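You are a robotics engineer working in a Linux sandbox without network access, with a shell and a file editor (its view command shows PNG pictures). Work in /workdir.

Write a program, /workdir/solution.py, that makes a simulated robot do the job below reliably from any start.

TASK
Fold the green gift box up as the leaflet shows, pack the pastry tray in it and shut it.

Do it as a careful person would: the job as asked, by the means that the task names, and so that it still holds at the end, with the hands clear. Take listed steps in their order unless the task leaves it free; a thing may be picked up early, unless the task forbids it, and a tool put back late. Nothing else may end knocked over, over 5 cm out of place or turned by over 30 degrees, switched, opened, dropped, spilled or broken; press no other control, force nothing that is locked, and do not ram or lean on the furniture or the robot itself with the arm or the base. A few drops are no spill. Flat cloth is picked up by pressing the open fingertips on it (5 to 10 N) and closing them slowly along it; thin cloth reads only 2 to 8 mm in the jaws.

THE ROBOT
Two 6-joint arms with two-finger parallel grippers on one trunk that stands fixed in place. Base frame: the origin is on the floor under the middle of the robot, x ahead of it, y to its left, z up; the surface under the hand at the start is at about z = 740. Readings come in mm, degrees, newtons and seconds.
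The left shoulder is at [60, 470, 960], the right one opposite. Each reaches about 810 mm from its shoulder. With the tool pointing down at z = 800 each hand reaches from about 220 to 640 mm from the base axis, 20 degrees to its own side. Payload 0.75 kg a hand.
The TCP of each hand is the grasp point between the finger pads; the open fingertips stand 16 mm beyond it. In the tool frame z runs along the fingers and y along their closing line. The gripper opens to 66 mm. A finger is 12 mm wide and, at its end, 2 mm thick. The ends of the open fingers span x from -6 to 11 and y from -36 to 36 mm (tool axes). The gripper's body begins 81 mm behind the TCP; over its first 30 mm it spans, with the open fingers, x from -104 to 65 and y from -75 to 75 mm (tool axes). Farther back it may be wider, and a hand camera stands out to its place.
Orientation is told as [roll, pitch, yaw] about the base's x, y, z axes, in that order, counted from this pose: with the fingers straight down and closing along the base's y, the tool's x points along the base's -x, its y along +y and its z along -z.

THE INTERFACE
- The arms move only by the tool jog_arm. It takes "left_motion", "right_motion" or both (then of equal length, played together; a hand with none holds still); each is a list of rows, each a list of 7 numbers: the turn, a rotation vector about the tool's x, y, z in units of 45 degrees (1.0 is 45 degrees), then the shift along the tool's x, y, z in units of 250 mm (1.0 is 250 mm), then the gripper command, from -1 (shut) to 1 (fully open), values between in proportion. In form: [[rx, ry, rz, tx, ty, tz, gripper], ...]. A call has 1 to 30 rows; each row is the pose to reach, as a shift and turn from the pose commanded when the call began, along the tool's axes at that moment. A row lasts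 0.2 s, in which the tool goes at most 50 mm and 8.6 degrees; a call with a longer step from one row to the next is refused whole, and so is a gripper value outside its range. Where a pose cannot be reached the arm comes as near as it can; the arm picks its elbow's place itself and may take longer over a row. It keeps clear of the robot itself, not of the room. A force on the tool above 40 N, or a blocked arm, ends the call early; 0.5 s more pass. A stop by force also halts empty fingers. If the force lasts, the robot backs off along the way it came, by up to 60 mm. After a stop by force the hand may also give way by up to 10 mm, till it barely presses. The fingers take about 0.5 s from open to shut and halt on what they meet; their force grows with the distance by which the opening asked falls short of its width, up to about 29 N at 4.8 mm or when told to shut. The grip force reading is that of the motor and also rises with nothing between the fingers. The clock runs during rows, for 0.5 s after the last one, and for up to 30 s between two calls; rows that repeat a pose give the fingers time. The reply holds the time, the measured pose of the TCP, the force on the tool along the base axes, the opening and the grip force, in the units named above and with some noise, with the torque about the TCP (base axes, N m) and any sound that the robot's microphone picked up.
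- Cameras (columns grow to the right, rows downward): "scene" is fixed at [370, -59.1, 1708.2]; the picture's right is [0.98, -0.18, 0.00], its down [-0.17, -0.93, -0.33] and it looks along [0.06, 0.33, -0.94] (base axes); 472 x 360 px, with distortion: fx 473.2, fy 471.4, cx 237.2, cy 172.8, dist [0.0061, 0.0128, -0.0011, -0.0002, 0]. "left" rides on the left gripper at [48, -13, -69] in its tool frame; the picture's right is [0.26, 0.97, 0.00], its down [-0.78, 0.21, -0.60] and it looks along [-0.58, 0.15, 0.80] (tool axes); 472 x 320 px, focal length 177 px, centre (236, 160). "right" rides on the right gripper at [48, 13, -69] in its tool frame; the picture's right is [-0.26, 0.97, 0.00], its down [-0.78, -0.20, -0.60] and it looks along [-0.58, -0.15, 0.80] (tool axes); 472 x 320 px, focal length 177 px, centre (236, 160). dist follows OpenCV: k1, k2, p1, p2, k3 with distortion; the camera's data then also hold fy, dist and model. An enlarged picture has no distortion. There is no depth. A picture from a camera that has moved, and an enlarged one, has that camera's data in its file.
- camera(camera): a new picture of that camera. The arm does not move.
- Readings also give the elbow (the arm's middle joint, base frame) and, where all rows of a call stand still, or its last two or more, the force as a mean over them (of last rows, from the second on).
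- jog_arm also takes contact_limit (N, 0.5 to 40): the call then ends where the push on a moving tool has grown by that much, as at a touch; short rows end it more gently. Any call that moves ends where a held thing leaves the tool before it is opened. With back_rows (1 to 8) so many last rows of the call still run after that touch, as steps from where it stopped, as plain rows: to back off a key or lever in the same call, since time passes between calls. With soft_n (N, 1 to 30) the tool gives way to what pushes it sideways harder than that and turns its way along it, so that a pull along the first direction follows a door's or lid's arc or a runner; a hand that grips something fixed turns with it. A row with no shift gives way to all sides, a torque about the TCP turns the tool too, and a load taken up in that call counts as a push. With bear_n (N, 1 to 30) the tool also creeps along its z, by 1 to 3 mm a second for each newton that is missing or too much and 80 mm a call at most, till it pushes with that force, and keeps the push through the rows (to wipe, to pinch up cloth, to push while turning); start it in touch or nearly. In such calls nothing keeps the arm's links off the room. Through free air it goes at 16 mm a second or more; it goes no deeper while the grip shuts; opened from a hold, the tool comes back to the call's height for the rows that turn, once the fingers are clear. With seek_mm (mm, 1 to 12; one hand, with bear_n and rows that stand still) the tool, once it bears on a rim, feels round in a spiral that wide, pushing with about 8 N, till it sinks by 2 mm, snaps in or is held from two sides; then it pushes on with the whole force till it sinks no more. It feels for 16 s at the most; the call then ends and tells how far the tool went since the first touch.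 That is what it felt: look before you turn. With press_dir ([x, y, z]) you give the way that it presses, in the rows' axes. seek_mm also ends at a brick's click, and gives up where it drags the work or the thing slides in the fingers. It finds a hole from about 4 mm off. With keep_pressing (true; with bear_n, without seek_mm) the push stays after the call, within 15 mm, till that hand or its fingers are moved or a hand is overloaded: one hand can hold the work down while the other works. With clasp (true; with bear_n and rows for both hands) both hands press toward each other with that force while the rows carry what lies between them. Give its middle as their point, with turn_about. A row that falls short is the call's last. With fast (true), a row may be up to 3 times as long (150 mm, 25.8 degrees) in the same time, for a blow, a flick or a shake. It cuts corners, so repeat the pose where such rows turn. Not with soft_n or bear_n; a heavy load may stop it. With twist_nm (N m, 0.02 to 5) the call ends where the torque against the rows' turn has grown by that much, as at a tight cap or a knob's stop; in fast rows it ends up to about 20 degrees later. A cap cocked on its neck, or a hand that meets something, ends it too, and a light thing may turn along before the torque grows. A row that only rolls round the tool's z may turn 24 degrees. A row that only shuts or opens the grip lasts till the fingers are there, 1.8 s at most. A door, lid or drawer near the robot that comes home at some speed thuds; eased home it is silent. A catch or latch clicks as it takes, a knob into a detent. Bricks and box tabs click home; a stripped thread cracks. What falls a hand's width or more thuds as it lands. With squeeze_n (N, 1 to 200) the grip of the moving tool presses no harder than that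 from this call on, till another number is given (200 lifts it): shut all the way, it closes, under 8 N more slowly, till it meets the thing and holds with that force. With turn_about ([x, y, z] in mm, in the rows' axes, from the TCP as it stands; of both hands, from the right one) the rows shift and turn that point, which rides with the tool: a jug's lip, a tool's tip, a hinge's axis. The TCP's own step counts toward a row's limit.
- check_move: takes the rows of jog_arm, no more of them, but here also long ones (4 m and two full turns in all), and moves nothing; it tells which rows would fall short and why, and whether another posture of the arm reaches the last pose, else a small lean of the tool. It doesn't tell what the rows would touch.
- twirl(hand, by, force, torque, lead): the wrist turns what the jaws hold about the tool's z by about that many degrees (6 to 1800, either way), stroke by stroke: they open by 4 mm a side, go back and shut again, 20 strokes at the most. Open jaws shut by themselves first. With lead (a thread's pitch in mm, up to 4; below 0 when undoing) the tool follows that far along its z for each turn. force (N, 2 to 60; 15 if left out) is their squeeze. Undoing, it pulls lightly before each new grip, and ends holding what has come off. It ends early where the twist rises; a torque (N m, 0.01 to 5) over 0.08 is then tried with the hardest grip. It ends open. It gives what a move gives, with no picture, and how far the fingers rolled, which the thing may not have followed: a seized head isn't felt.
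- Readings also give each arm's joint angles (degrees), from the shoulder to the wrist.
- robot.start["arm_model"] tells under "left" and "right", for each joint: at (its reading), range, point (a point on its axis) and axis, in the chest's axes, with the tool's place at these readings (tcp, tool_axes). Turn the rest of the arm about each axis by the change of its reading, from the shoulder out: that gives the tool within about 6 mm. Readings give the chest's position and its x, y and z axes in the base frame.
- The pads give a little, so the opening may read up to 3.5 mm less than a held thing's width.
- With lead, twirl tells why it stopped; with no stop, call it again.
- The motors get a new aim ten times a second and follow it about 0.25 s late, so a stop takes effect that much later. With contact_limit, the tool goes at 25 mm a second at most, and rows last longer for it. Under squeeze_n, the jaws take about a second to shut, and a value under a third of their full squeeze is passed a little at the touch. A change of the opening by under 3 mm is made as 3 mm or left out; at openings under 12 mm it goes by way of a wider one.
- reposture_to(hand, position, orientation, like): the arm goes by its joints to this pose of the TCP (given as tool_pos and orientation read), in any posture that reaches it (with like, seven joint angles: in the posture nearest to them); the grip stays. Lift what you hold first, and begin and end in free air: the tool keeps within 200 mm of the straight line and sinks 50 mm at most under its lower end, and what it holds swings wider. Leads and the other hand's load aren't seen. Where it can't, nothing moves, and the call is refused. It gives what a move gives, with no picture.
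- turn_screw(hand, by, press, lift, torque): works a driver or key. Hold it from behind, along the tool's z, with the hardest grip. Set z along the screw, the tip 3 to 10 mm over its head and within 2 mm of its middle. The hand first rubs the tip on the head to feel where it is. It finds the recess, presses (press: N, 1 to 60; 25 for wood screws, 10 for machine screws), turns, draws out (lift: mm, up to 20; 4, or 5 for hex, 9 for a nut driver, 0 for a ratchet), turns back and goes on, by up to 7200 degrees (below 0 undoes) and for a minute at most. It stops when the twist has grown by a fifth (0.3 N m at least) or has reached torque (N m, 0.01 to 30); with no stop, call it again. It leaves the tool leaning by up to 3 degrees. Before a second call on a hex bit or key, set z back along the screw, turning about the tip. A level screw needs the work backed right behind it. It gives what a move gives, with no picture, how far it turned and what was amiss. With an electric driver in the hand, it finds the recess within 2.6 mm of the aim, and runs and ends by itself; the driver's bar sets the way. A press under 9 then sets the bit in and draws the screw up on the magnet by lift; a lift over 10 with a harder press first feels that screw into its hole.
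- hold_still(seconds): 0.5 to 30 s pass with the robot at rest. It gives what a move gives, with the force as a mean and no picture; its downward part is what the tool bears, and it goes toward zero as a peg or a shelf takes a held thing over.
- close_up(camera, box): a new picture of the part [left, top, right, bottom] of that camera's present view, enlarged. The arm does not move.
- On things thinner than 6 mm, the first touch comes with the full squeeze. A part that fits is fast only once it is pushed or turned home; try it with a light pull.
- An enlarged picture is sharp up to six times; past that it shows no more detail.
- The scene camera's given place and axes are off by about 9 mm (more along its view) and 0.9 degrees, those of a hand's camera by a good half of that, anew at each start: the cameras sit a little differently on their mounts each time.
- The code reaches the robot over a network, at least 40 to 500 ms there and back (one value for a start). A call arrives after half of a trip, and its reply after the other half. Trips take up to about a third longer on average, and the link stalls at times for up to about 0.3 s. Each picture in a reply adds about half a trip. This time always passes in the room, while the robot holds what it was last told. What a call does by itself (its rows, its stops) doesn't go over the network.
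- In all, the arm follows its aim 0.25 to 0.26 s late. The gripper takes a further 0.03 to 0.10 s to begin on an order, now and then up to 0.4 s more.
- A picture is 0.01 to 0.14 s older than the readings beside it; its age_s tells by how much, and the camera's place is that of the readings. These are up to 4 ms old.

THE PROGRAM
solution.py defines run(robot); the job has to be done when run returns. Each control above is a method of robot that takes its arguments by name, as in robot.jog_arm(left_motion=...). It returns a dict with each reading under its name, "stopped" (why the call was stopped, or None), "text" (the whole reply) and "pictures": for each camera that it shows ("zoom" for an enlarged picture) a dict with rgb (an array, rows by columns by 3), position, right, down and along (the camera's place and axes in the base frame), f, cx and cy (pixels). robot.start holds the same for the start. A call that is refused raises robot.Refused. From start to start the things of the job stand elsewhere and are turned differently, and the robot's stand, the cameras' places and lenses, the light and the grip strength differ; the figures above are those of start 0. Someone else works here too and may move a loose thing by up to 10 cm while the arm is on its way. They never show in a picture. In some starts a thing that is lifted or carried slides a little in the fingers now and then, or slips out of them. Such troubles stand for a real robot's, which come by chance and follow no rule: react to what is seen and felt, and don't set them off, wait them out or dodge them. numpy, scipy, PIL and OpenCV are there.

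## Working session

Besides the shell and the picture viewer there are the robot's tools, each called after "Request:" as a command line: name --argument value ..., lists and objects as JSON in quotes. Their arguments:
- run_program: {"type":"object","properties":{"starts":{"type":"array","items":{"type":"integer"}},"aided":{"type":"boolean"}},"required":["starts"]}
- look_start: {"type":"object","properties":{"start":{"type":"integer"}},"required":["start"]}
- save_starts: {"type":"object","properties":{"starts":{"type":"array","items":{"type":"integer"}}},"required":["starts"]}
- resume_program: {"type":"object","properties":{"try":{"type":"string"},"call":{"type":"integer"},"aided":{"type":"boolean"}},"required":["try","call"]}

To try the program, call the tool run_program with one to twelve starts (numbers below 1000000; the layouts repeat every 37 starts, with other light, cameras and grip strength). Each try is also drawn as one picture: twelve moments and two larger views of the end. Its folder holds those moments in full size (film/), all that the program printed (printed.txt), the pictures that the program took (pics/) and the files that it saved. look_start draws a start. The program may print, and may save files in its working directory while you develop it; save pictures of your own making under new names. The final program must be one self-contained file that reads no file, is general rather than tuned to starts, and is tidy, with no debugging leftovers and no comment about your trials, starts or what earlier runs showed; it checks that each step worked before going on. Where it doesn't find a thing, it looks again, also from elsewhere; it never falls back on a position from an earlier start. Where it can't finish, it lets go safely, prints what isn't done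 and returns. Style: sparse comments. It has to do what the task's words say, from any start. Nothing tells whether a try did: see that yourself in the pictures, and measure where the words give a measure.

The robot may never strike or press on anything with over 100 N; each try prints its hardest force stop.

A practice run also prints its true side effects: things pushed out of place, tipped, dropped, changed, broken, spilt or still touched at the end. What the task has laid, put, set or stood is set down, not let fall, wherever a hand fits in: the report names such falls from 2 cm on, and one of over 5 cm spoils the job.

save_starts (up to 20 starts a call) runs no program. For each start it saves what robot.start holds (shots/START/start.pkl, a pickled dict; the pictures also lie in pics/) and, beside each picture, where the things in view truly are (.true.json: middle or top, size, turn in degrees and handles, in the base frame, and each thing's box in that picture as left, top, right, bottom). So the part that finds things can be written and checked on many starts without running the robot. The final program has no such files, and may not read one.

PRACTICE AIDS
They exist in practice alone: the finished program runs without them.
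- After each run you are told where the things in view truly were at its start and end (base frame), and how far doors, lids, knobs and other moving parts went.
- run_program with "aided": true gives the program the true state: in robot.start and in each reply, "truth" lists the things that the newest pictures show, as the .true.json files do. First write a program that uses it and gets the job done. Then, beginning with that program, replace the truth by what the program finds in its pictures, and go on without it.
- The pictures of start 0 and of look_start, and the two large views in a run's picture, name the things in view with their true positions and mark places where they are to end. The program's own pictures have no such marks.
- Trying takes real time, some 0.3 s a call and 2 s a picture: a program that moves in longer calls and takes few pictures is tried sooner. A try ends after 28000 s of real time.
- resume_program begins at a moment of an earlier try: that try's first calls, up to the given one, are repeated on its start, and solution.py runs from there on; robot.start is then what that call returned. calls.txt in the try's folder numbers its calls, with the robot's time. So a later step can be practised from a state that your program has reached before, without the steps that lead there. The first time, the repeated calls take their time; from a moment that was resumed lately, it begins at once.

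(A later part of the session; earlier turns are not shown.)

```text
truly, at the end (base frame, mm): green gift box middle [400.0, -6.0, 741.0], turned 89.0 degrees; green gift box left wall top middle [399.0, -92.0, 796.0], turned to 93.9 degrees (shut 90.0, open 0.0); green gift box right wall top middle [401.0, 79.0, 796.0], turned to 94.8 degrees (shut 90.0, open 0.0); green gift box left outer wall middle [399.0, -95.0, 769.0], turned to 89.5 degrees (shut 90.0, open 0.0); green gift box left inner wall middle [399.0, -88.0, 769.0], turned to 85.3 degrees (shut 90.0, open 0.0); green gift box left lid wing middle [399.0, -84.0, 774.0], turned to 88.9 degrees (shut 90.0, open 0.0); green gift box right outer wall middle [401.0, 82.0, 769.0], turned to 89.5 degrees (shut 90.0, open 0.0); green gift box right inner wall middle [401.0, 75.0, 769.0], turned to 84.5 degrees (shut 90.0, open 0.0); green gift box right lid wing middle [400.0, 69.0, 774.0], turned to 93.4 degrees (shut 90.0, open 0.0)
truly, parts that move: green gift box left back ear turns from 90 (shut) to 0 (open) degrees: 0 at the start, -72.9 to 94.9 on the way, 89.4 at the end; green gift box left lid wing turns from 90 (shut) to 0 (open) degrees: 0 at the start, 0 to 151.4 on the way, 88.9 at the end; green gift box left wall top turns from 90 (shut) to 0 (open) degrees: -0 at the start, -0 to 95 on the way, 93.9 at the end; green gift box left inner wall turns from 90 (shut) to 0 (open) degrees: -0 at the start, -0.1 to 106.1 on the way, 85.3 at the end; green gift box left outer wall turns from 90 (shut) to 0 (open) degrees: -0 at the start, -0 to 90.6 on the way, 89.5 at the end; green gift box back wall turns from 90 (shut) to 0 (open) degrees: -0 at the start, -0 to 160.9 on the way, 91.1 at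 the end; green gift box lid turns from 90 (shut) to 0 (open) degrees: -0 at the start, -91.5 to 91.5 on the way, 91.5 at the end; green gift box right front ear turns from 90 (shut) to 0 (open) degrees: -0 at the start, -57 to 151.7 on the way, 89.4 at the end
The box is folded, packed and shut.

start 12009: the program ran to its end; ended at 635 s after 341 calls; force stops 0; side effects: none; picture: runs/088_start12009/film.png
truly, at the start (base frame, mm): green gift box middle [355.0, 25.0, 741.0], turned -46.0 degrees; pastry tray middle [369.0, -268.0, 754.0], turned -15.0 degrees; green gift box inside top [358.0, 28.0, 743.0], turned -46.0 degrees; green gift box left back ear middle [335.0, 156.0, 741.0], turned to 0.0 degrees (shut 90.0, open 0.0); green gift box left outer wall middle [274.0, 108.0, 741.0], turned to -0.0 degrees (shut 90.0, open 0.0); green gift box left wall top middle [252.0, 130.0, 741.0], turned to -0.0 degrees (shut 90.0, open 0.0); green gift box back wall middle [411.0, 80.0, 741.0], turned to -0.0 degrees (shut 90.0, open 0.0); green gift box left inner wall middle [231.0, 152.0, 741.0], turned to -0.0 degrees (shut 90.0, open 0.0); green gift box left front ear middle [224.0, 48.0, 741.0], turned to -0.0 degrees (shut 90.0, open 0.0); green gift box left lid wing middle [400.0, 204.0, 741.0], turned to 0.0 degrees (shut 90.0, open 0.0); green gift box front wall middle [298.0, -30.0, 741.0], turned to 0.0 degrees (shut 90.0, open 0.0); green gift box lid middle [467.0, 134.0, 741.0], turned to -0.0 degrees (shut 90.0, open 0.0); green gift box right back ear middle [485.0, 2.0, 741.0], turned to 0.0 degrees (shut 90.0, open 0.0); green gift box right outer wall middle [436.0, -58.0, 741.0], turned to -0.0 degrees (shut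 90.0, open 0.0); green gift box right front ear middle [374.0, -106.0, 741.0], turned to -0.0 degrees (shut 90.0, open 0.0); green gift box tuck flap middle [520.0, 185.0, 741.0], turned to -0.0 degrees (shut 90.0, open 0.0)
truly, at the end (base frame, mm): green gift box middle [384.0, -5.0, 741.0], turned 91.0 degrees; green gift box left wall top middle [385.0, -90.0, 796.0], turned to 94.3 degrees (shut 90.0, open 0.0); green gift box left outer wall middle [385.0, -93.0, 769.0], turned to 89.5 degrees (shut 90.0, open 0.0); green gift box right wall top middle [382.0, 80.0, 796.0], turned to 94.1 degrees (shut 90.0, open 0.0); green gift box left back ear middle [357.0, -90.0, 767.0], turned to 89.4 degrees (shut 90.0, open 0.0); green gift box left inner wall middle [385.0, -86.0, 769.0], turned to 84.9 degrees (shut 90.0, open 0.0); green gift box left lid wing middle [384.0, -81.0, 774.0], turned to 93.0 degrees (shut 90.0, open 0.0); green gift box right outer wall middle [382.0, 84.0, 769.0], turned to 89.5 degrees (shut 90.0, open 0.0); green gift box right inner wall middle [382.0, 77.0, 769.0], turned to 85.1 degrees (shut 90.0, open 0.0); green gift box right lid wing middle [382.0, 71.0, 774.0], turned to 94.1 degrees (shut 90.0, open 0.0)
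truly, parts that move: green gift box left back ear turns from 90 (shut) to 0 (open) degrees: 0 at the start, -74 to 151.5 on the way, 89.4 at the end; green gift box left outer wall turns from 90 (shut) to 0 (open) degrees: -0 at the start, -0.1 to 90.4 on the way, 89.5 at the end; green gift box left wall top turns from 90 (shut) to 0 (open) degrees: -0 at the start, -0 to 97.6 on the way, 94.3 at the end; green gift box back wall turns from 90 (shut) to 0 (open) degrees: -0 at the start, -0.1 to 161.2 on the way, 91.2 at the end; green gift box left inner wall turns from 90 (shut) to 0 (open) degrees: -0 at the start, -0 to 108.7 on the way, 84.9 at the end; green gift box left front ear turns from 90 (shut) to 0 (open) degrees: -0 at the start, -53.3 to 159.5 on the way, 89.4 at the end; green gift box left lid wing turns from 90 (shut) to 0 (open) degrees: 0 at the start, 0 to 158.9 on the way, 93 at the end; green gift box front wall turns from 90 (shut) to 0 (open) degrees: 0 at the start, 0 to 153.3 on the way, 89.2 at the end
The box is folded, packed and shut.

start 12010: the program ran to its end; ended at 591 s after 353 calls; force stops 0; side effects: none; picture: runs/088_start12010/film.png
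truly, at the start (base frame, mm): green gift box middle [342.0, 95.0, 741.0], turned -86.0 degrees; pastry tray middle [588.0, -165.0, 754.0], turned 53.0 degrees; green gift box inside top [346.0, 95.0, 743.0], turned -86.0 degrees; green gift box left back ear middle [411.0, 208.0, 741.0], turned to 0.0 degrees (shut 90.0, open 0.0); green gift box left outer wall middle [333.0, 211.0, 741.0], turned to -0.0 degrees (shut 90.0, open 0.0); green gift box left wall top middle [331.0, 242.0, 741.0], turned to -0.0 degrees (shut 90.0, open 0.0); green gift box back wall middle [421.0, 101.0, 741.0], turned to -0.0 degrees (shut 90.0, open 0.0); green gift box left inner wall middle [329.0, 272.0, 741.0], turned to -0.0 degrees (shut 90.0, open 0.0); green gift box left front ear middle [256.0, 196.0, 741.0], turned to -0.0 degrees (shut 90.0, open 0.0); green gift box left lid wing middle [491.0, 203.0, 741.0], turned to 0.0 degrees (shut 90.0, open 0.0); green gift box front wall middle [263.0, 89.0, 741.0], turned to -0.0 degrees (shut 90.0, open 0.0); green gift box lid middle [498.0, 107.0, 741.0], turned to -0.0 degrees (shut 90.0, open 0.0); green gift box right back ear middle [427.0, -6.0, 741.0], turned to 0.0 degrees (shut 90.0, open 0.0); green gift box right outer wall middle [350.0, -21.0, 741.0], turned to -0.0 degrees (shut 90.0, open 0.0); green gift box tuck flap middle [571.0, 112.0, 741.0], turned to -0.0 degrees (shut 90.0, open 0.0); green gift box right lid wing middle [505.0, 10.0, 741.0], turned to 0.0 degrees (shut 90.0, open 0.0)
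truly, at the end (base frame, mm): green gift box middle [392.0, 4.0, 741.0], turned 90.0 degrees; green gift box right wall top middle [393.0, 89.0, 796.0], turned to 94.5 degrees (shut 90.0, open 0.0); green gift box left wall top middle [391.0, -81.0, 796.0], turned to 94.0 degrees (shut 90.0, open 0.0); green gift box right outer wall middle [393.0, 93.0, 769.0], turned to 89.5 degrees (shut 90.0, open 0.0); green gift box right inner wall middle [393.0, 86.0, 769.0], turned to 84.7 degrees (shut 90.0, open 0.0); green gift box left outer wall middle [391.0, -84.0, 769.0], turned to 89.5 degrees (shut 90.0, open 0.0); green gift box right lid wing middle [392.0, 80.0, 774.0], turned to 92.9 degrees (shut 90.0, open 0.0); green gift box left back ear middle [363.0, -81.0, 767.0], turned to 89.4 degrees (shut 90.0, open 0.0); green gift box left inner wall middle [391.0, -77.0, 769.0], turned to 85.2 degrees (shut 90.0, open 0.0); green gift box left lid wing middle [390.0, -72.0, 774.0], turned to 91.1 degrees (shut 90.0, open 0.0)
truly, parts that move: green gift box left back ear turns from 90 (shut) to 0 (open) degrees: 0 at the start, -67.8 to 152.4 on the way, 89.4 at the end; green gift box left outer wall turns from 90 (shut) to 0 (open) degrees: -0 at the start, -0.1 to 90.4 on the way, 89.5 at the end; green gift box left wall top turns from 90 (shut) to 0 (open) degrees: -0 at the start, -0.2 to 98.2 on the way, 94 at the end; green gift box back wall turns from 90 (shut) to 0 (open) degrees: -0 at the start, -0 to 159.4 on the way, 91.1 at the end; green gift box left inner wall turns from 90 (shut) to 0 (open) degrees: -0 at the start, -0.2 to 109.4 on the way, 85.2 at the end; green gift box left front ear turns from 90 (shut) to 0 (open) degrees: -0 at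 the start, -63.3 to 156.3 on the way, 89.4 at the end; green gift box left lid wing turns from 90 (shut) to 0 (open) degrees: 0 at the start, 0 to 155.3 on the way, 91.1 at the end; green gift box front wall turns from 90 (shut) to 0 (open) degrees: -0 at the start, -0 to 156.4 on the way, 89.3 at the end
The box is folded, packed and shut.

start 12011: the program ran to its end; ended at 756 s after 387 calls; force stops 0; side effects: none; picture: runs/088_start12011/film.png
truly, at the start (base frame, mm): green gift box middle [395.0, 115.0, 741.0], turned 3.0 degrees; pastry tray middle [408.0, -86.0, 754.0], turned -151.0 degrees; green gift box inside top [395.0, 119.0, 743.0], turned 3.0 degrees; green gift box lid middle [388.0, 271.0, 741.0], turned to -0.0 degrees (shut 90.0, open 0.0); green gift box tuck flap middle [385.0, 345.0, 741.0], turned to -0.0 degrees (shut 90.0, open 0.0); green gift box right lid wing middle [485.0, 276.0, 741.0], turned to 0.0 degrees (shut 90.0, open 0.0); green gift box back wall middle [391.0, 194.0, 741.0], turned to -0.0 degrees (shut 90.0, open 0.0); green gift box left lid wing middle [291.0, 267.0, 741.0], turned to 0.0 degrees (shut 90.0, open 0.0); green gift box right back ear middle [499.0, 197.0, 741.0], turned to 0.0 degrees (shut 90.0, open 0.0); green gift box left back ear middle [284.0, 188.0, 741.0], turned to 0.0 degrees (shut 90.0, open 0.0); green gift box right outer wall middle [511.0, 120.0, 741.0], turned to -0.0 degrees (shut 90.0, open 0.0); green gift box left outer wall middle [279.0, 110.0, 741.0], turned to -0.0 degrees (shut 90.0, open 0.0); green gift box right wall top middle [542.0, 122.0, 741.0], turned to -0.0 degrees (shut 90.0, open 0.0); green gift box left front ear middle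 [291.0, 33.0, 741.0], turned to -0.0 degrees (shut 90.0, open 0.0); green gift box left wall top middle [248.0, 108.0, 741.0], turned to -0.0 degrees (shut 90.0, open 0.0); green gift box right inner wall middle [572.0, 123.0, 741.0], turned to -0.0 degrees (shut 90.0, open 0.0)
truly, at the end (base frame, mm): green gift box middle [389.0, -1.0, 741.0], turned 88.0 degrees; green gift box left wall top middle [387.0, -87.0, 796.0], turned to 93.9 degrees (shut 90.0, open 0.0); green gift box right wall top middle [392.0, 84.0, 796.0], turned to 94.8 degrees (shut 90.0, open 0.0); green gift box left outer wall middle [387.0, -90.0, 769.0], turned to 89.5 degrees (shut 90.0, open 0.0); green gift box right back ear middle [363.0, 84.0, 767.0], turned to 89.4 degrees (shut 90.0, open 0.0); green gift box right outer wall middle [392.0, 87.0, 769.0], turned to 89.5 degrees (shut 90.0, open 0.0); green gift box left inner wall middle [387.0, -83.0, 769.0], turned to 85.3 degrees (shut 90.0, open 0.0); green gift box right inner wall middle [392.0, 80.0, 769.0], turned to 84.4 degrees (shut 90.0, open 0.0); green gift box left lid wing middle [386.0, -78.0, 774.0], turned to 92.1 degrees (shut 90.0, open 0.0); green gift box right lid wing middle [391.0, 74.0, 774.0], turned to 94.4 degrees (shut 90.0, open 0.0)
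truly, parts that move: green gift box lid turns from 90 (shut) to 0 (open) degrees: -0 at the start, -91.6 to 91.5 on the way, 91.5 at the end; green gift box tuck flap turns from 90 (shut) to 0 (open) degrees: -0 at the start, -5.4 to 112.8 on the way, 88 at the end; green gift box right lid wing turns from 90 (shut) to 0 (open) degrees: 0 at the start, 0 to 160.2 on the way, 94.4 at the end; green gift box back wall turns from 90 (shut) to 0 (open) degrees: -0 at the start, -0 to 159.4 on the way, 91.1 at the end; green gift box left lid wing turns from 90 (shut) to 0 (open) degrees: 0 at the start, 0 to 156.1 on the way, 92.1 at the end; green gift box right back ear turns from 90 (shut) to 0 (open) degrees: 0 at the start, -68 to 152.5 on the way, 89.4 at the end; green gift box left back ear turns from 90 (shut) to 0 (open) degrees: 0 at the start, -68 to 90 on the way, 89.4 at the end; green gift box right outer wall turns from 90 (shut) to 0 (open) degrees: -0 at the start, -0.1 to 90.4 on the way, 89.5 at the end
Could not clear the tray away yet: the tray is no longer under the hand
Could not pack the tray yet: the tray does not sit well in the fingers
The box is folded, packed and shut.
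```

```bash
cd /workdir && cmp solution.py solution_088.py && wc solution.py && ls runs | tail -15 && cat runs/088_start12002/printed.txt && cat runs/088_start12002/calls.txt | head -120
```

```text
 1705 10503 86502 solution.py
085_start11009
086_start11009
087_start11009
088_start12000
088_start12001
088_start12002
088_start12003
088_start12004
088_start12005
088_start12006
088_start12007
088_start12008
088_start12009
088_start12010
088_start12011
Could not clear the tray away yet: stopped in row 2 (right hand): the held thing left the tool; the commanded pose is now the measured one
Could not clear the tray away yet: stopped in row 2 (right hand): the held thing left the tool; the commanded pose is now the measured one
Could not clear the tray away yet: stopped in row 2 (right hand): the held thing left the tool; the commanded pose is now the measured one
Could not clear the tray away yet: the tray is not in sight
Could not clear the tray away yet: the tray is not in sight
Could not clear the tray away yet: the tray is not in sight
Could not clear the tray away yet: the tray is not in sight
Not done: clear the tray away, lay the blank out, raise the front wall, raise the back wall, fold the right ears, fold the left ears, lock the left wall, lock the right wall, check the side walls, pack the tray, fold the left wing, fold the right wing, fold the tuck, shut the lid
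1 1.8 s reposture_to
2 3.0 s reposture_to
3 3.9 s jog_arm
4 3.9 s camera
5 4.2 s close_up
6 5.0 s jog_arm
7 5.1 s close_up
8 7.8 s jog_arm
9 7.9 s close_up
10 8.0 s camera
11 8.4 s camera
12 12.2 s jog_arm
13 12.2 s close_up
14 12.4 s camera
15 12.7 s camera
16 16.7 s jog_arm
17 16.7 s camera
18 20.0 s jog_arm
19 20.0 s camera
20 21.8 s jog_arm
21 21.9 s camera
22 23.6 s jog_arm
23 26.0 s jog_arm
24 27.8 s jog_arm
25 30.5 s jog_arm
26 32.4 s jog_arm
27 33.5 s jog_arm
28 36.7 s jog_arm
29 37.5 s reposture_to
30 38.3 s jog_arm
31 39.1 s reposture_to
32 39.2 s camera
33 39.4 s close_up
34 40.3 s jog_arm
35 40.4 s camera
36 43.6 s jog_arm
37 43.7 s camera
38 45.5 s jog_arm
39 45.5 s camera
40 47.3 s jog_arm
41 49.5 s jog_arm
42 51.3 s jog_arm
43 53.9 s jog_arm
44 55.6 s jog_arm
45 56.8 s jog_arm
46 60.0 s jog_arm
47 60.8 s reposture_to
48 61.6 s jog_arm
49 62.4 s reposture_to
50 62.4 s camera
51 62.7 s close_up
52 63.6 s jog_arm
53 63.6 s camera
54 66.9 s jog_arm
55 67.0 s camera
56 68.7 s jog_arm
57 68.8 s camera
58 70.5 s jog_arm
59 72.9 s jog_arm
60 75.0 s jog_arm
61 77.2 s jog_arm
62 79.0 s jog_arm
63 80.2 s jog_arm
64 83.4 s jog_arm
65 84.2 s reposture_to
66 85.0 s jog_arm
67 85.7 s reposture_to
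68 85.8 s camera
69 86.0 s close_up
70 86.9 s jog_arm
71 87.0 s camera
72 89.0 s jog_arm
73 89.1 s camera
74 91.0 s jog_arm
75 91.1 s camera
76 93.2 s jog_arm
77 93.2 s camera
78 94.7 s jog_arm
79 96.5 s jog_arm
80 97.7 s jog_arm
81 99.4 s jog_arm
82 100.2 s jog_arm
83 100.3 s camera
84 100.5 s close_up
85 101.4 s jog_arm
86 101.4 s camera
87 103.5 s jog_arm
88 103.5 s camera
89 105.5 s jog_arm
90 105.5 s camera
91 107.6 s jog_arm
92 107.6 s camera
93 109.1 s jog_arm
94 110.9 s jog_arm
95 112.0 s jog_arm
96 113.8 s jog_arm
97 114.8 s jog_arm
98 114.9 s camera
99 115.2 s close_up
100 116.0 s jog_arm
101 116.1 s camera
102 118.2 s jog_arm
103 118.3 s camera
104 120.3 s jog_arm
105 120.3 s camera
106 122.5 s jog_arm
107 122.5 s camera
108 124.0 s jog_arm
109 125.8 s jog_arm
110 127.0 s jog_arm
111 128.8 s jog_arm
112 129.6 s jog_arm
113 129.7 s camera
114 130.0 s close_up
115 130.9 s jog_arm
116 130.9 s camera
117 133.2 s jog_arm
118 133.2 s camera
119 135.2 s jog_arm
120 135.3 s camera
```

```bash
cd /workdir && cat src/tray.py
```

```text
PITCH = 23.2


def tray_pattern(yaw, cell):
    """The tray from above: five pale crescents on a dark ground, with some table round it."""
    steps = np.arange(-round(76 / cell), round(76 / cell) + 1) * cell
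    a, b = (np.dstack(np.meshgrid(steps, steps, indexing='ij')) @ turn(UP, yaw)[:2, :2]).transpose(2, 0, 1)
    soft = lambda depth: np.clip(0.5 + depth / max(cell, 2.5), 0, 1)
    dark = soft(64 - np.abs(a)) * soft(26.5 - np.abs(b))
    for middle in PITCH * np.arange(-2, 3):
        dark -= soft(7.5 - 0.007 * b ** 2 - np.abs(a - middle - 8.5 + 0.017 * b ** 2)) * soft(23.5 - np.abs(b))
    mask = ((np.abs(a) < 72) & (np.abs(b) < 35)).astype(np.float32)
    return (mask * (cv2.GaussianBlur(dark, (0, 0), 10 / cell) - dark)).astype(np.float32), mask


def match_tray(view, low, high, yaws, cell, height):
    x, y = np.meshgrid(*(np.arange(a - 78, b + 78, cell) for a, b in zip(low, high)), indexing='ij')
    pixels = view.project(np.dstack([x, y, np.full_like(x, height)]))
    blur = 0.35 * cell * view.f[0] / np.linalg.norm(view.p - [x.mean(), y.mean(), height])
    shade = np.log(view.sample(cv2.GaussianBlur(view.light, (0, 0), blur), pixels) + 15).astype(np.float32)
    known = view.holds(pixels, 0) & (view.sample(view.green, pixels) < 0.1)
    known &= shade > np.log(0.22 * np.percentile(view.light, 85) + 15)
    known = cv2.erode(known.astype(np.float32), np.ones((3, 3)))
    smooth = lambda image: cv2.GaussianBlur(image, (0, 0), 10 / cell)
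    shade = (shade - smooth(shade * known) / (smooth(known) + 1e-4)) * known
    best = 0, None
    for yaw in yaws:
        pattern, mask = tray_pattern(yaw, cell)
        total = lambda image, shape: cv2.matchTemplate(image, shape, cv2.TM_CCORR)
        n, s, p = total(known, mask) + 1e-3, total(shade, mask), total(known, pattern)
        shade_spread = np.abs(total(shade ** 2, mask) - s * s / n) + 0.002 * n
        pattern_spread = np.abs(total(known, pattern ** 2) - p * p / n) + 1
        score = (total(shade, pattern) - s * p / n) / np.sqrt(shade_spread * pattern_spread)
        score *= np.sqrt(np.clip(n / mask.sum(), 0, 1))
        i, j = np.unravel_index(score.argmax(), score.shape)
        if score[i, j] > best[0]:
            best = score[i, j], np.array([x[i + len(mask) // 2, 0], y[0, j + len(mask) // 2], yaw])
    return best


def find_tray(view, low, high, height=TABLE + 14):
    """Middle and heading of the tray within these x and y bounds, or None."""
    score, place = match_tray(view, low, high, range(0, 360, 10), 3.0, height)
    if score < 0.3:
        return None
    score, place = match_tray(view, place[:2] - 5, place[:2] + 5, place[2] + np.arange(-8, 8.1, 1), 1.0, height)
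    out('   tray', place, score)
    return place if score > 0.45 else None


def same_tray(place, other, gap):
    """Whether two finds agree; with an end in shadow they may differ by one pastry along the tray."""
    along, across = (other - place)[:2] @ turn(UP, place[2])[:2, :2]
    return abs(along) < PITCH + 6 and abs(across) < gap and abs(np.sin(np.radians(other[2] - place[2]))) < 0.2
```

```bash
cd /workdir && cat src/job.py
```

```text
FREE = np.zeros(3)
X, Y = np.eye(3)[:2]
NEAREST = 272
BETWEEN_HANDS = [378, 0]
RESTS = [(330, 430, 230), (130, 690, 230), (290, 470, 380), (366, 727, 380)]
TRAY_STAND = np.array([480.0, -330.0, 90.0])


def point(x, y, height):
    return np.array([x, y, TABLE + height])


def raised(tip, height):
    return np.r_[tip[:2], max(tip[2], TABLE + height)]


def overhang(R, way=UP):
    """How far the corners of the shut fingertips stand out from their middle along a direction."""
    return 5.1 * abs(R[:, 0] @ way) + 2 * abs(R[:, 1] @ way)


def hidden_share(arm, tip, eye):
    """How much of the work the arm hides from an eye when its hand hangs at this place."""
    joints = np.vstack([arm.chain.links(arm.posture(tip, DOWN))[2][1:5], tip])
    body = np.linspace(joints[:-1], joints[1:], 12).reshape(-1, 3) - eye
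    rays = np.array([unit(point(x, y, 0) - eye) for x in range(220, 581, 40) for y in range(-280, 281, 40)])
    return ((body ** 2).sum(1) - np.maximum(rays @ body.T, 0) ** 2 < 55 ** 2).any(1).mean()


class Table:
    """Finding the box, keeping track of it and moving it about."""

    def __init__(self, robot):
        self.robot, self.rig = robot, Rig(robot)
        self.left, self.right = self.rig.left, self.rig.right
        self.eyes = Eyes(self.rig)
        self.box, self.tray, self.loose, self.clicked, self.retries = Box(*BETWEEN_HANDS, 0), None, [], [], 0

    def rest_pose(self, arm):
        """Where the arm hides least of the work from the scene camera."""
        tips = [point(x, y * arm.side, height) for x, y, height in RESTS]
        costs = [hidden_share(arm, tip, self.eyes.nominal.p) + 0.03 * rank for rank, tip in enumerate(tips)]
        return tips[np.argmin(costs)], DOWN

    def withdraw(self, *arms, height=130):
        self.rig.travel({arm: (*self.rest_pose(arm), OPEN) for arm in arms}, height)
        for arm in arms:
            if arm.adrift:
                self.rig.place(arm, *self.rest_pose(arm))

    def let_go(self):
        """Open the hands, draw them back along the fingers and take them to their rests."""
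        self.rig.carrying = False
        for arm in self.right, self.left:
            with suppress(Failed, self.robot.Refused):
                tip, R = arm.pose()
                self.rig.move({arm: [(tip, R, OPEN if arm.width > 1.5 else None, FREE)]}, rest=2, squeeze_n=200)
                if tip[2] < TABLE + 200:
                    self.rig.move({arm: [(tip + 80 * unit(UP - 3 * R[:, 2]),)]}, speed=70)
        for arm in self.right, self.left:
            try:
                self.withdraw(arm, height=200)
            except (Failed, self.robot.Refused):
                self.rig.place(arm, *self.rest_pose(arm))

    def face_box(self, arms, x=360, y=430, height=340, roll=90):
        """Point these hands, open, at the box from this place of the wrists."""
        goals = {}
        for arm, share, lift in product(arms, (1, 0.75, 0.5, 0), (0, 50)):
            wrist = point(x, y * arm.side, height + lift)
            back = unit(wrist - self.box.at(30, 0, 0) - 90 * arm.side * Y)
            tip, R = wrist - 216 * back, hand_axes(back, turn(UP, -share * roll * arm.side) @ Y)
            if arm not in goals and all(arm.posture(place, R) is not None for place in (tip, raised(tip, 100))):
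                goals[arm] = tip, R, OPEN
        if goals:
            self.rig.travel(goals, rest=2)

    def locate(self):
        """Find the box anew with the scene camera, else from above with a hand's."""
        turns = np.arange(-60, 60, 5) if self.loose else np.arange(-180, 180, 5)
        find = lambda view: find_box(view, self.box, self.box.state['yaw'] + turns)
        place, views = find(self.eyes.scene()), []
        for arm in self.left, self.right:
            if place is None:
                self.rig.travel({arm: (point(290, 120 * arm.side, 260), DOWN, OPEN)}, 200, 2)
                views = [self.eyes.hand(arm)]
                self.withdraw(arm)
                place = find(views[0])
        if place is None:
            raise Failed('the box is not in sight')
        self.box.put([*place[:2], (place[2] + 90) % 360 - 90])
        self.box.fit([*views, self.eyes.scene(self.box.corners())], drift=20)
        say(self, 'located')

    def refit(self, views, names, spread, scans):
        """Fit the box's place and these angles to the views, and tell how well they then agree."""
        if scans:
            self.box.fit(views)
        for _ in range(2 if scans else 1):
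            for group in scans:
                self.box.scan(views, group)
            count = self.box.fit(views, names, spread)
        if agreement(views, self.box.frames()) < 0.75:
            if ['back', 'lid'] in self.loose:
                self.box.scan(views, ['lid'])
            count = self.box.fit(views, sum(self.loose, []), 4)
        return agreement(views, self.box.frames()) * (count >= 50)

    def look(self, arms, names=(), spread=8, scans=(), views=(), guesses=()):
        """Refit the box to new pictures, from its present state or from another guess."""
        views = [*views, *map(self.eyes.hand, arms), self.eyes.scene(self.box.corners())]
        keep_views(self, views, names, spread, scans)
        best, state = 0.55, None
        for guess in (before := self.box.state), *guesses:
            if best < 0.85:
                self.box.state = dict(guess)
                if (share := self.refit(views, names, spread, scans)) > best:
                    best, state = share, self.box.state
        self.box.state = state or before
        say(self, 'look %.2f %.2f' % (best, share))
        if state is None:
            raise Failed('the box is not as it was expected')

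    def inspect(self):
        """Find the box and the angles of the creases that have been worked on, from above and from both sides."""
        unmoved = dict(self.box.state)
        self.locate()
        if self.loose:
            self.face_box([self.left, self.right])
            views = [self.eyes.hand(self.left), self.eyes.hand(self.right)]
            self.withdraw(self.left, self.right)
            self.look([], sum(self.loose, []), 5, self.loose, views, [unmoved])

    def loosen(self, *groups):
        self.loose += [names for names in groups if names not in self.loose]

    def approach(self, goals, height):
        """Bring the hands over their goals, see that the box is still there, and go down."""
        self.rig.travel({arm: (raised(tip, height), R, grip) for arm, (tip, R, grip) in goals.items()}, height, 1)
        before = self.box.at(0, 0, 0)
        self.look(goals)
        self.rig.move({arm: [(goal[0] + self.box.at(0, 0, 0) - before,)] for arm, goal in goals.items()})

    def survey(self, stations):
        """Calibrate on the flat blank, looking at it from these stations."""
        self.withdraw(self.left, self.right)
        self.eyes.survey(self.box, [])
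        for station in stations:
            self.face_box([self.left, self.right], *station)
            self.eyes.survey(self.box, [self.left, self.right])
            say(self, 'survey')
            out('     n', len(self.eyes.sightings), len(self.eyes.fingers), 'misfit', np.abs(self.eyes.misfit).max())

    def look_round(self):
        x, y, height = RESTS[0]
        for arm in self.left, self.right:
            self.rig.place(arm, point(x, y * arm.side, height), DOWN)
        self.withdraw(self.left, self.right)
        self.locate()
        self.survey([(400, 250, 340, 0), (270, 290, 270, 75)])
        xs = self.box.corners()[:, 0]
        self.middle = np.clip((xs.min() + xs.max()) / 2 - 30, 345, 372)
        self.far = max(xs.max() - 4, self.middle + 208)

    def near(self, goal, gap, angle):
        off = self.box.place() - goal
        return np.hypot(*off[:2]) < gap and abs(off[2]) < angle

    def pressing(self, arm, spots, path):
        """Goals that press and drag the first of these spots which the arm can reach all along the blank's path."""
        for spot, lean in product(spots, (10, 17, 24, 31, 38)):
            tips = np.array([point(x, y, CARD) + turn(UP, yaw) @ [*spot, 0] for x, y, yaw in path])
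            R = hand_axes(leaning((80 + lean) * arm.side, lean), Y)
            places = [*(tip + height * UP for tip in tips[[0, -1]] for height in (60, 30)), *tips]
            if tips[:, 0].min() > NEAREST and all(arm.posture(place, R) is not None for place in places):
                return [(tip + overhang(R) * UP, R, 0, 4 * way / (np.linalg.norm(way) + 2) - 9 * UP)
                        for tip, way in zip(tips, np.gradient(tips, axis=0))]
        return None

    def slide(self, goal, spots):
        """Press a fingertip of each given hand on the blank and slide it, clear of the far limit."""
        start = self.box.place()
        corners = (self.box.corners() - self.box.at(0, 0, 0)) @ self.box.axes()
        depth = lambda yaw: (corners @ turn(UP, yaw)[0]).max()
        path = np.linspace(start, goal, 6 + int(abs(goal[2] - start[2]) / 5))
        path[1:, 0] = [min(x, self.far - depth(yaw)) for x, _, yaw in path[1:]]
        paths = {arm: self.pressing(arm, choices, path) for arm, choices in spots.items()}
        if None in paths.values():
            return False
        self.approach({arm: (path[0][0] + 15 * UP, path[0][1], 0) for arm, path in paths.items()}, 60)
        self.rig.move({arm: [path[0][:2], path[0]] for arm, path in paths.items()}, speed=40)
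        self.rig.move({arm: [(*path[1], 1.2), *path[2:]] for arm, path in paths.items()}, speed=70, rest=1)
        say(self, 'slid', *paths)
        self.rig.move({arm: [Goal(push=FREE), (path[-1][0] + 50 * UP,)] for arm, path in paths.items()})
        self.withdraw(*paths)
        return True

    def slide_blank(self, goal):
        _, y, yaw = self.box.place()
        pair = {self.left: [(150, 100), (170, 40), (78, 108), (0, 120), (100, 0)],
                self.right: [(0, -170), (0, -120), (-78, -108), (-75, 0), (78, -108)]}
        strokes = np.clip(goal[2] + 3 - yaw, [-125, -70, -35], [125, 70, 35])
        if abs(y) > 70 or not any(self.slide([*goal[:2], yaw + stroke], pair) for stroke in strokes):
            self.slide([*goal[:2], yaw], {self.left if y > -40 else self.right: [(u, 0) for u in (30, 80, 140, -70)]})

    def slide_box(self, goal):
        """Take the box by its front wall and slide it as far toward the goal as a hand reaches."""
        places, options = np.linspace(self.box.place(), goal, 10), []
        wall = 53 + 36 * np.cos(np.radians(self.box.state['front']))
        for lean, (arm, across), sign in product((0, 0.35, 0.7), ((self.right, 45), (self.left, -45)), (1, -1)):
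            path = []
            for x, y, yaw in places:
                u, v, _ = turn(UP, yaw).T
                tip, R = point(x, y, 36) - wall * u + across * v, hand_axes(UP + lean * np.sign(across) * v, sign * u)
                postures = [arm.posture(tip + height * UP, R) for height in (0, 65)]
                if any(q is None or abs(q[5]) > 2.6 for q in postures):
                    break
                path.append((tip, R))
            options.append((arm, path))
        arm, path = max(options, key=lambda option: len(option[1]))
        if len(path) < 3:
            raise Failed('the box is out of reach')
        self.approach({arm: (path[0][0] + 35 * UP, path[0][1], 48)}, 100)
        self.rig.move({arm: [path[0], Goal(grip=0)]}, speed=80, rest=2)
        self.rig.move({arm: path[1:]}, speed=80, spin=30, rest=1)
        say(self, 'turned', arm)
        self.rig.move({arm: [Goal(grip=32), Goal(time=0.3), (path[-1][0] + 60 * UP,)]})
        self.box.put(places[len(path) - 1])
        self.withdraw(arm)

    def bring_box(self, goal):
        for attempt in range(10):
            slack = 1.4 if attempt > 3 or self.box.state['tuck'] > 40 else 0.6 if self.retries and not attempt else 1
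            if self.near(goal, 20 * slack, 7 * slack):
                return
            self.withdraw(self.left, self.right, height=200)
            (self.slide_box if self.box.state['front'] > 60 else self.slide_blank)(goal)
            self.locate()
        raise Failed('the box could not be brought between the hands')

    def lay_out(self):
        """Slide the blank between the arms, its front to the right one, and calibrate there."""
        self.locate()
        self.bring_box([self.middle, 0, 90])
        self.survey([(330, 200, 300, 90), (420, 230, 270, 10), (290, 260, 230, 120)])


class Carrying(Table):
    """Finding the tray and carrying it with the right hand."""

    grip_height = 15

    def let_go(self):
        """Set a held tray down first: where it is if that is low, else on its stand."""
        arm = self.right
        if self.rig.carrying and arm.width > 45:
            with suppress(Failed, self.robot.Refused):
                here = tip = point(*arm.pose()[0][:2], self.grip_height)
                if arm.pose()[0][2] > here[2] + 30:
                    tip = point(*TRAY_STAND[:2], self.grip_height)
                    self.rig.move({arm: [(here + 70 * UP,), (tip + 70 * UP,), (tip + 18 * UP,)]})
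                self.put_tray(tip, 63)
        super().let_go()

    def tray_grip(self, place):
        """The most upright tool axes with which the hand can take the tray there, clear of the robot's body."""
        arm, tip = self.right, point(*place[:2], 9)
        toward = np.degrees(np.arctan2(*(arm.shoulder - tip)[1::-1]))
        for lean in range(0, 41, 4):
            options = []
            for sign in 1, -1:
                back = leaning(toward, lean) + np.interp(tip[0], [210, 295], [0.45, 0]) * X
                R = hand_axes(back, sign * turn(UP, place[2]) @ Y)
                postures = [arm.posture(tip + 20 * R[:, 0] * (h > 0) + h * UP, R) for h in (0, 110)]
                if all(q is not None for q in postures):
                    options.append((abs(postures[0][5]) + 9 * (tip[0] + 104 * -R[0, 0] < 200), R))
            if options:
                return min(options, key=lambda option: option[0])[1]
        raise Failed('the tray is out of reach')

    def search_tray(self):
        bounds = [180, -520], [700, 250]
        self.tray = find_tray(self.eyes.scene(), *bounds)
        for x, y in (400, -330), (480, -200), (330, -200):
            if self.tray is None:
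                self.rig.travel({self.right: (point(x, y, 200), DOWN, OPEN)}, 200, 2)
                self.tray = find_tray(self.eyes.hand(self.right), *bounds)
        if self.tray is None:
            raise Failed('the tray is not in sight')

    def see_tray(self):
        """Bring the open hand over the tray and find it with that hand's camera."""
        arm = self.right
        for _ in range(5):
            R = self.tray_grip(self.tray)
            self.rig.travel({arm: (point(*self.tray[:2], 119) + 20 * R[:, 0], R, OPEN)}, rest=2)
            place = find_tray(self.eyes.hand(arm), self.tray[:2] - 110, self.tray[:2] + 110)
            if place is None:
                self.withdraw(arm)
                self.search_tray()
                continue
            before, self.tray = self.tray, place
            if same_tray(before, place, 20):
                return
        raise Failed('the tray could not be seen closely')

    def pick_tray(self):
        """Take the tray lightly by its long sides and lift it a little."""
        arm = self.right
        self.see_tray()
        R = self.tray_grip(self.tray)
        tip = point(*self.tray[:2], max(15, 8 + 27 * abs(R[2, 1])))
        self.rig.move({arm: [(tip - 55 * R[:, 2], R), (tip - 26 * R[:, 2],)]}, rest=1)
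        place = find_tray(self.eyes.hand(arm), tip[:2] - 110, tip[:2] + 110)
        if place is None or not same_tray(self.tray, place, 7):
            raise Failed('the tray is no longer under the hand')
        along = turn(UP, self.tray[2]) @ X
        tip += along * ((place - self.tray)[:2] @ along[:2])
        self.grip_tray(tip)
        self.rig.move({arm: [(tip + 18 * UP,)]}, speed=50)

    def grip_tray(self, tip):
        arm = self.right
        self.rig.move({arm: [(tip,)]}, speed=60, rest=2)
        say(self, 'at tray', arm)
        if arm.pose()[0][2] > tip[2] + 9:
            raise Failed('the fingers did not get round the tray')
        arm.grip = 0
        self.rig.move({arm: [(tip,)]}, rest=5, squeeze_n=6)
        say(self, 'gripped', arm)
        if not 47 < arm.width < 60:
            raise Failed('the tray is not between the fingers')
        self.grip_height, self.rig.carrying = arm.pose()[0][2] - TABLE, True

    def put_tray(self, tip, opening):
        arm = self.right
        self.rig.move({arm: [(tip - 2 * UP,)]}, speed=40, rest=2)
        say(self, 'set down', arm)
        self.rig.carrying = False
        self.rig.move({arm: [Goal(grip=opening)]}, rest=2, squeeze_n=200)
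        self.rig.move({arm: [(tip + 70 * UP,)]}, speed=80)

    def clear_tray(self):
        """Stand the tray beside the room that the folding needs."""
        arm = self.right
        self.withdraw(self.left, arm)
        self.search_tray()
        if self.tray[0] > 450 and self.tray[1] < -310:
            return
        self.pick_tray()
        tip = point(*TRAY_STAND[:2], self.grip_height)
        spin = (TRAY_STAND[2] - self.tray[2] + 90) % 180 - 90
        (start, R), tracks = arm.aim(), []
        for angle in spin, spin - np.copysign(180, spin):
            goals = [(start * (1 - k) + k * (tip + 18 * UP), turn(UP, k * angle) @ R) for k in (0.5, 1)]
            tracks.append(arm.track(goals, 120, 35))
        self.rig.play({arm: max(tracks, key=arm.leeway)})
        self.put_tray(tip, OPEN)
        self.tray = TRAY_STAND.copy()
        self.withdraw(arm)
```

```bash
cd /workdir && ls runs/088_start12002 runs/088_start12002/film runs/088_start12002/pics | head -120
```

```text
runs/088_start12002:
calls.txt
film
film.png
pics
printed.txt
solution.py

runs/088_start12002/film:
00_0s.png
01_17s.png
02_34s.png
03_45s.png
04_62s.png
05_69s.png
06_86s.png
07_93s.png
08_101s.png
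09_116s.png
10_130s.png
11_145s.png

runs/088_start12002/pics:
000_left.json
000_left.png
000_right.json
000_right.png
000_scene.json
000_scene.png
004_scene.json
004_scene.png
005_zoom.json
005_zoom.png
007_zoom.json
007_zoom.png
009_zoom.json
009_zoom.png
010_left.json
010_left.png
011_right.json
011_right.png
014_zoom.json
014_zoom.png
015_left.json
015_left.png
016_right.json
016_right.png
018_scene.json
018_scene.png
020_right.json
020_right.png
023_right.json
023_right.png
037_scene.json
037_scene.png
038_zoom.json
038_zoom.png
040_scene.json
040_scene.png
042_right.json
042_right.png
045_right.json
045_right.png
059_scene.json
059_scene.png
060_zoom.json
060_zoom.png
062_scene.json
062_scene.png
064_right.json
064_right.png
067_right.json
067_right.png
081_scene.json
081_scene.png
082_zoom.json
082_zoom.png
084_scene.json
084_scene.png
086_right.json
086_right.png
088_right.json
088_right.png
091_right.json
091_right.png
098_scene.json
098_scene.png
099_zoom.json
099_zoom.png
101_scene.json
101_scene.png
103_right.json
103_right.png
105_right.json
105_right.png
108_right.json
108_right.png
115_scene.json
115_scene.png
116_zoom.json
116_zoom.png
118_scene.json
118_scene.png
120_right.json
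120_right.png
122_right.json
122_right.png
125_right.json
125_right.png
132_scene.json
132_scene.png
133_zoom.json
133_zoom.png
135_scene.json
135_scene.png
137_right.json
137_right.png
139_right.json
139_right.png
141_right.json
```

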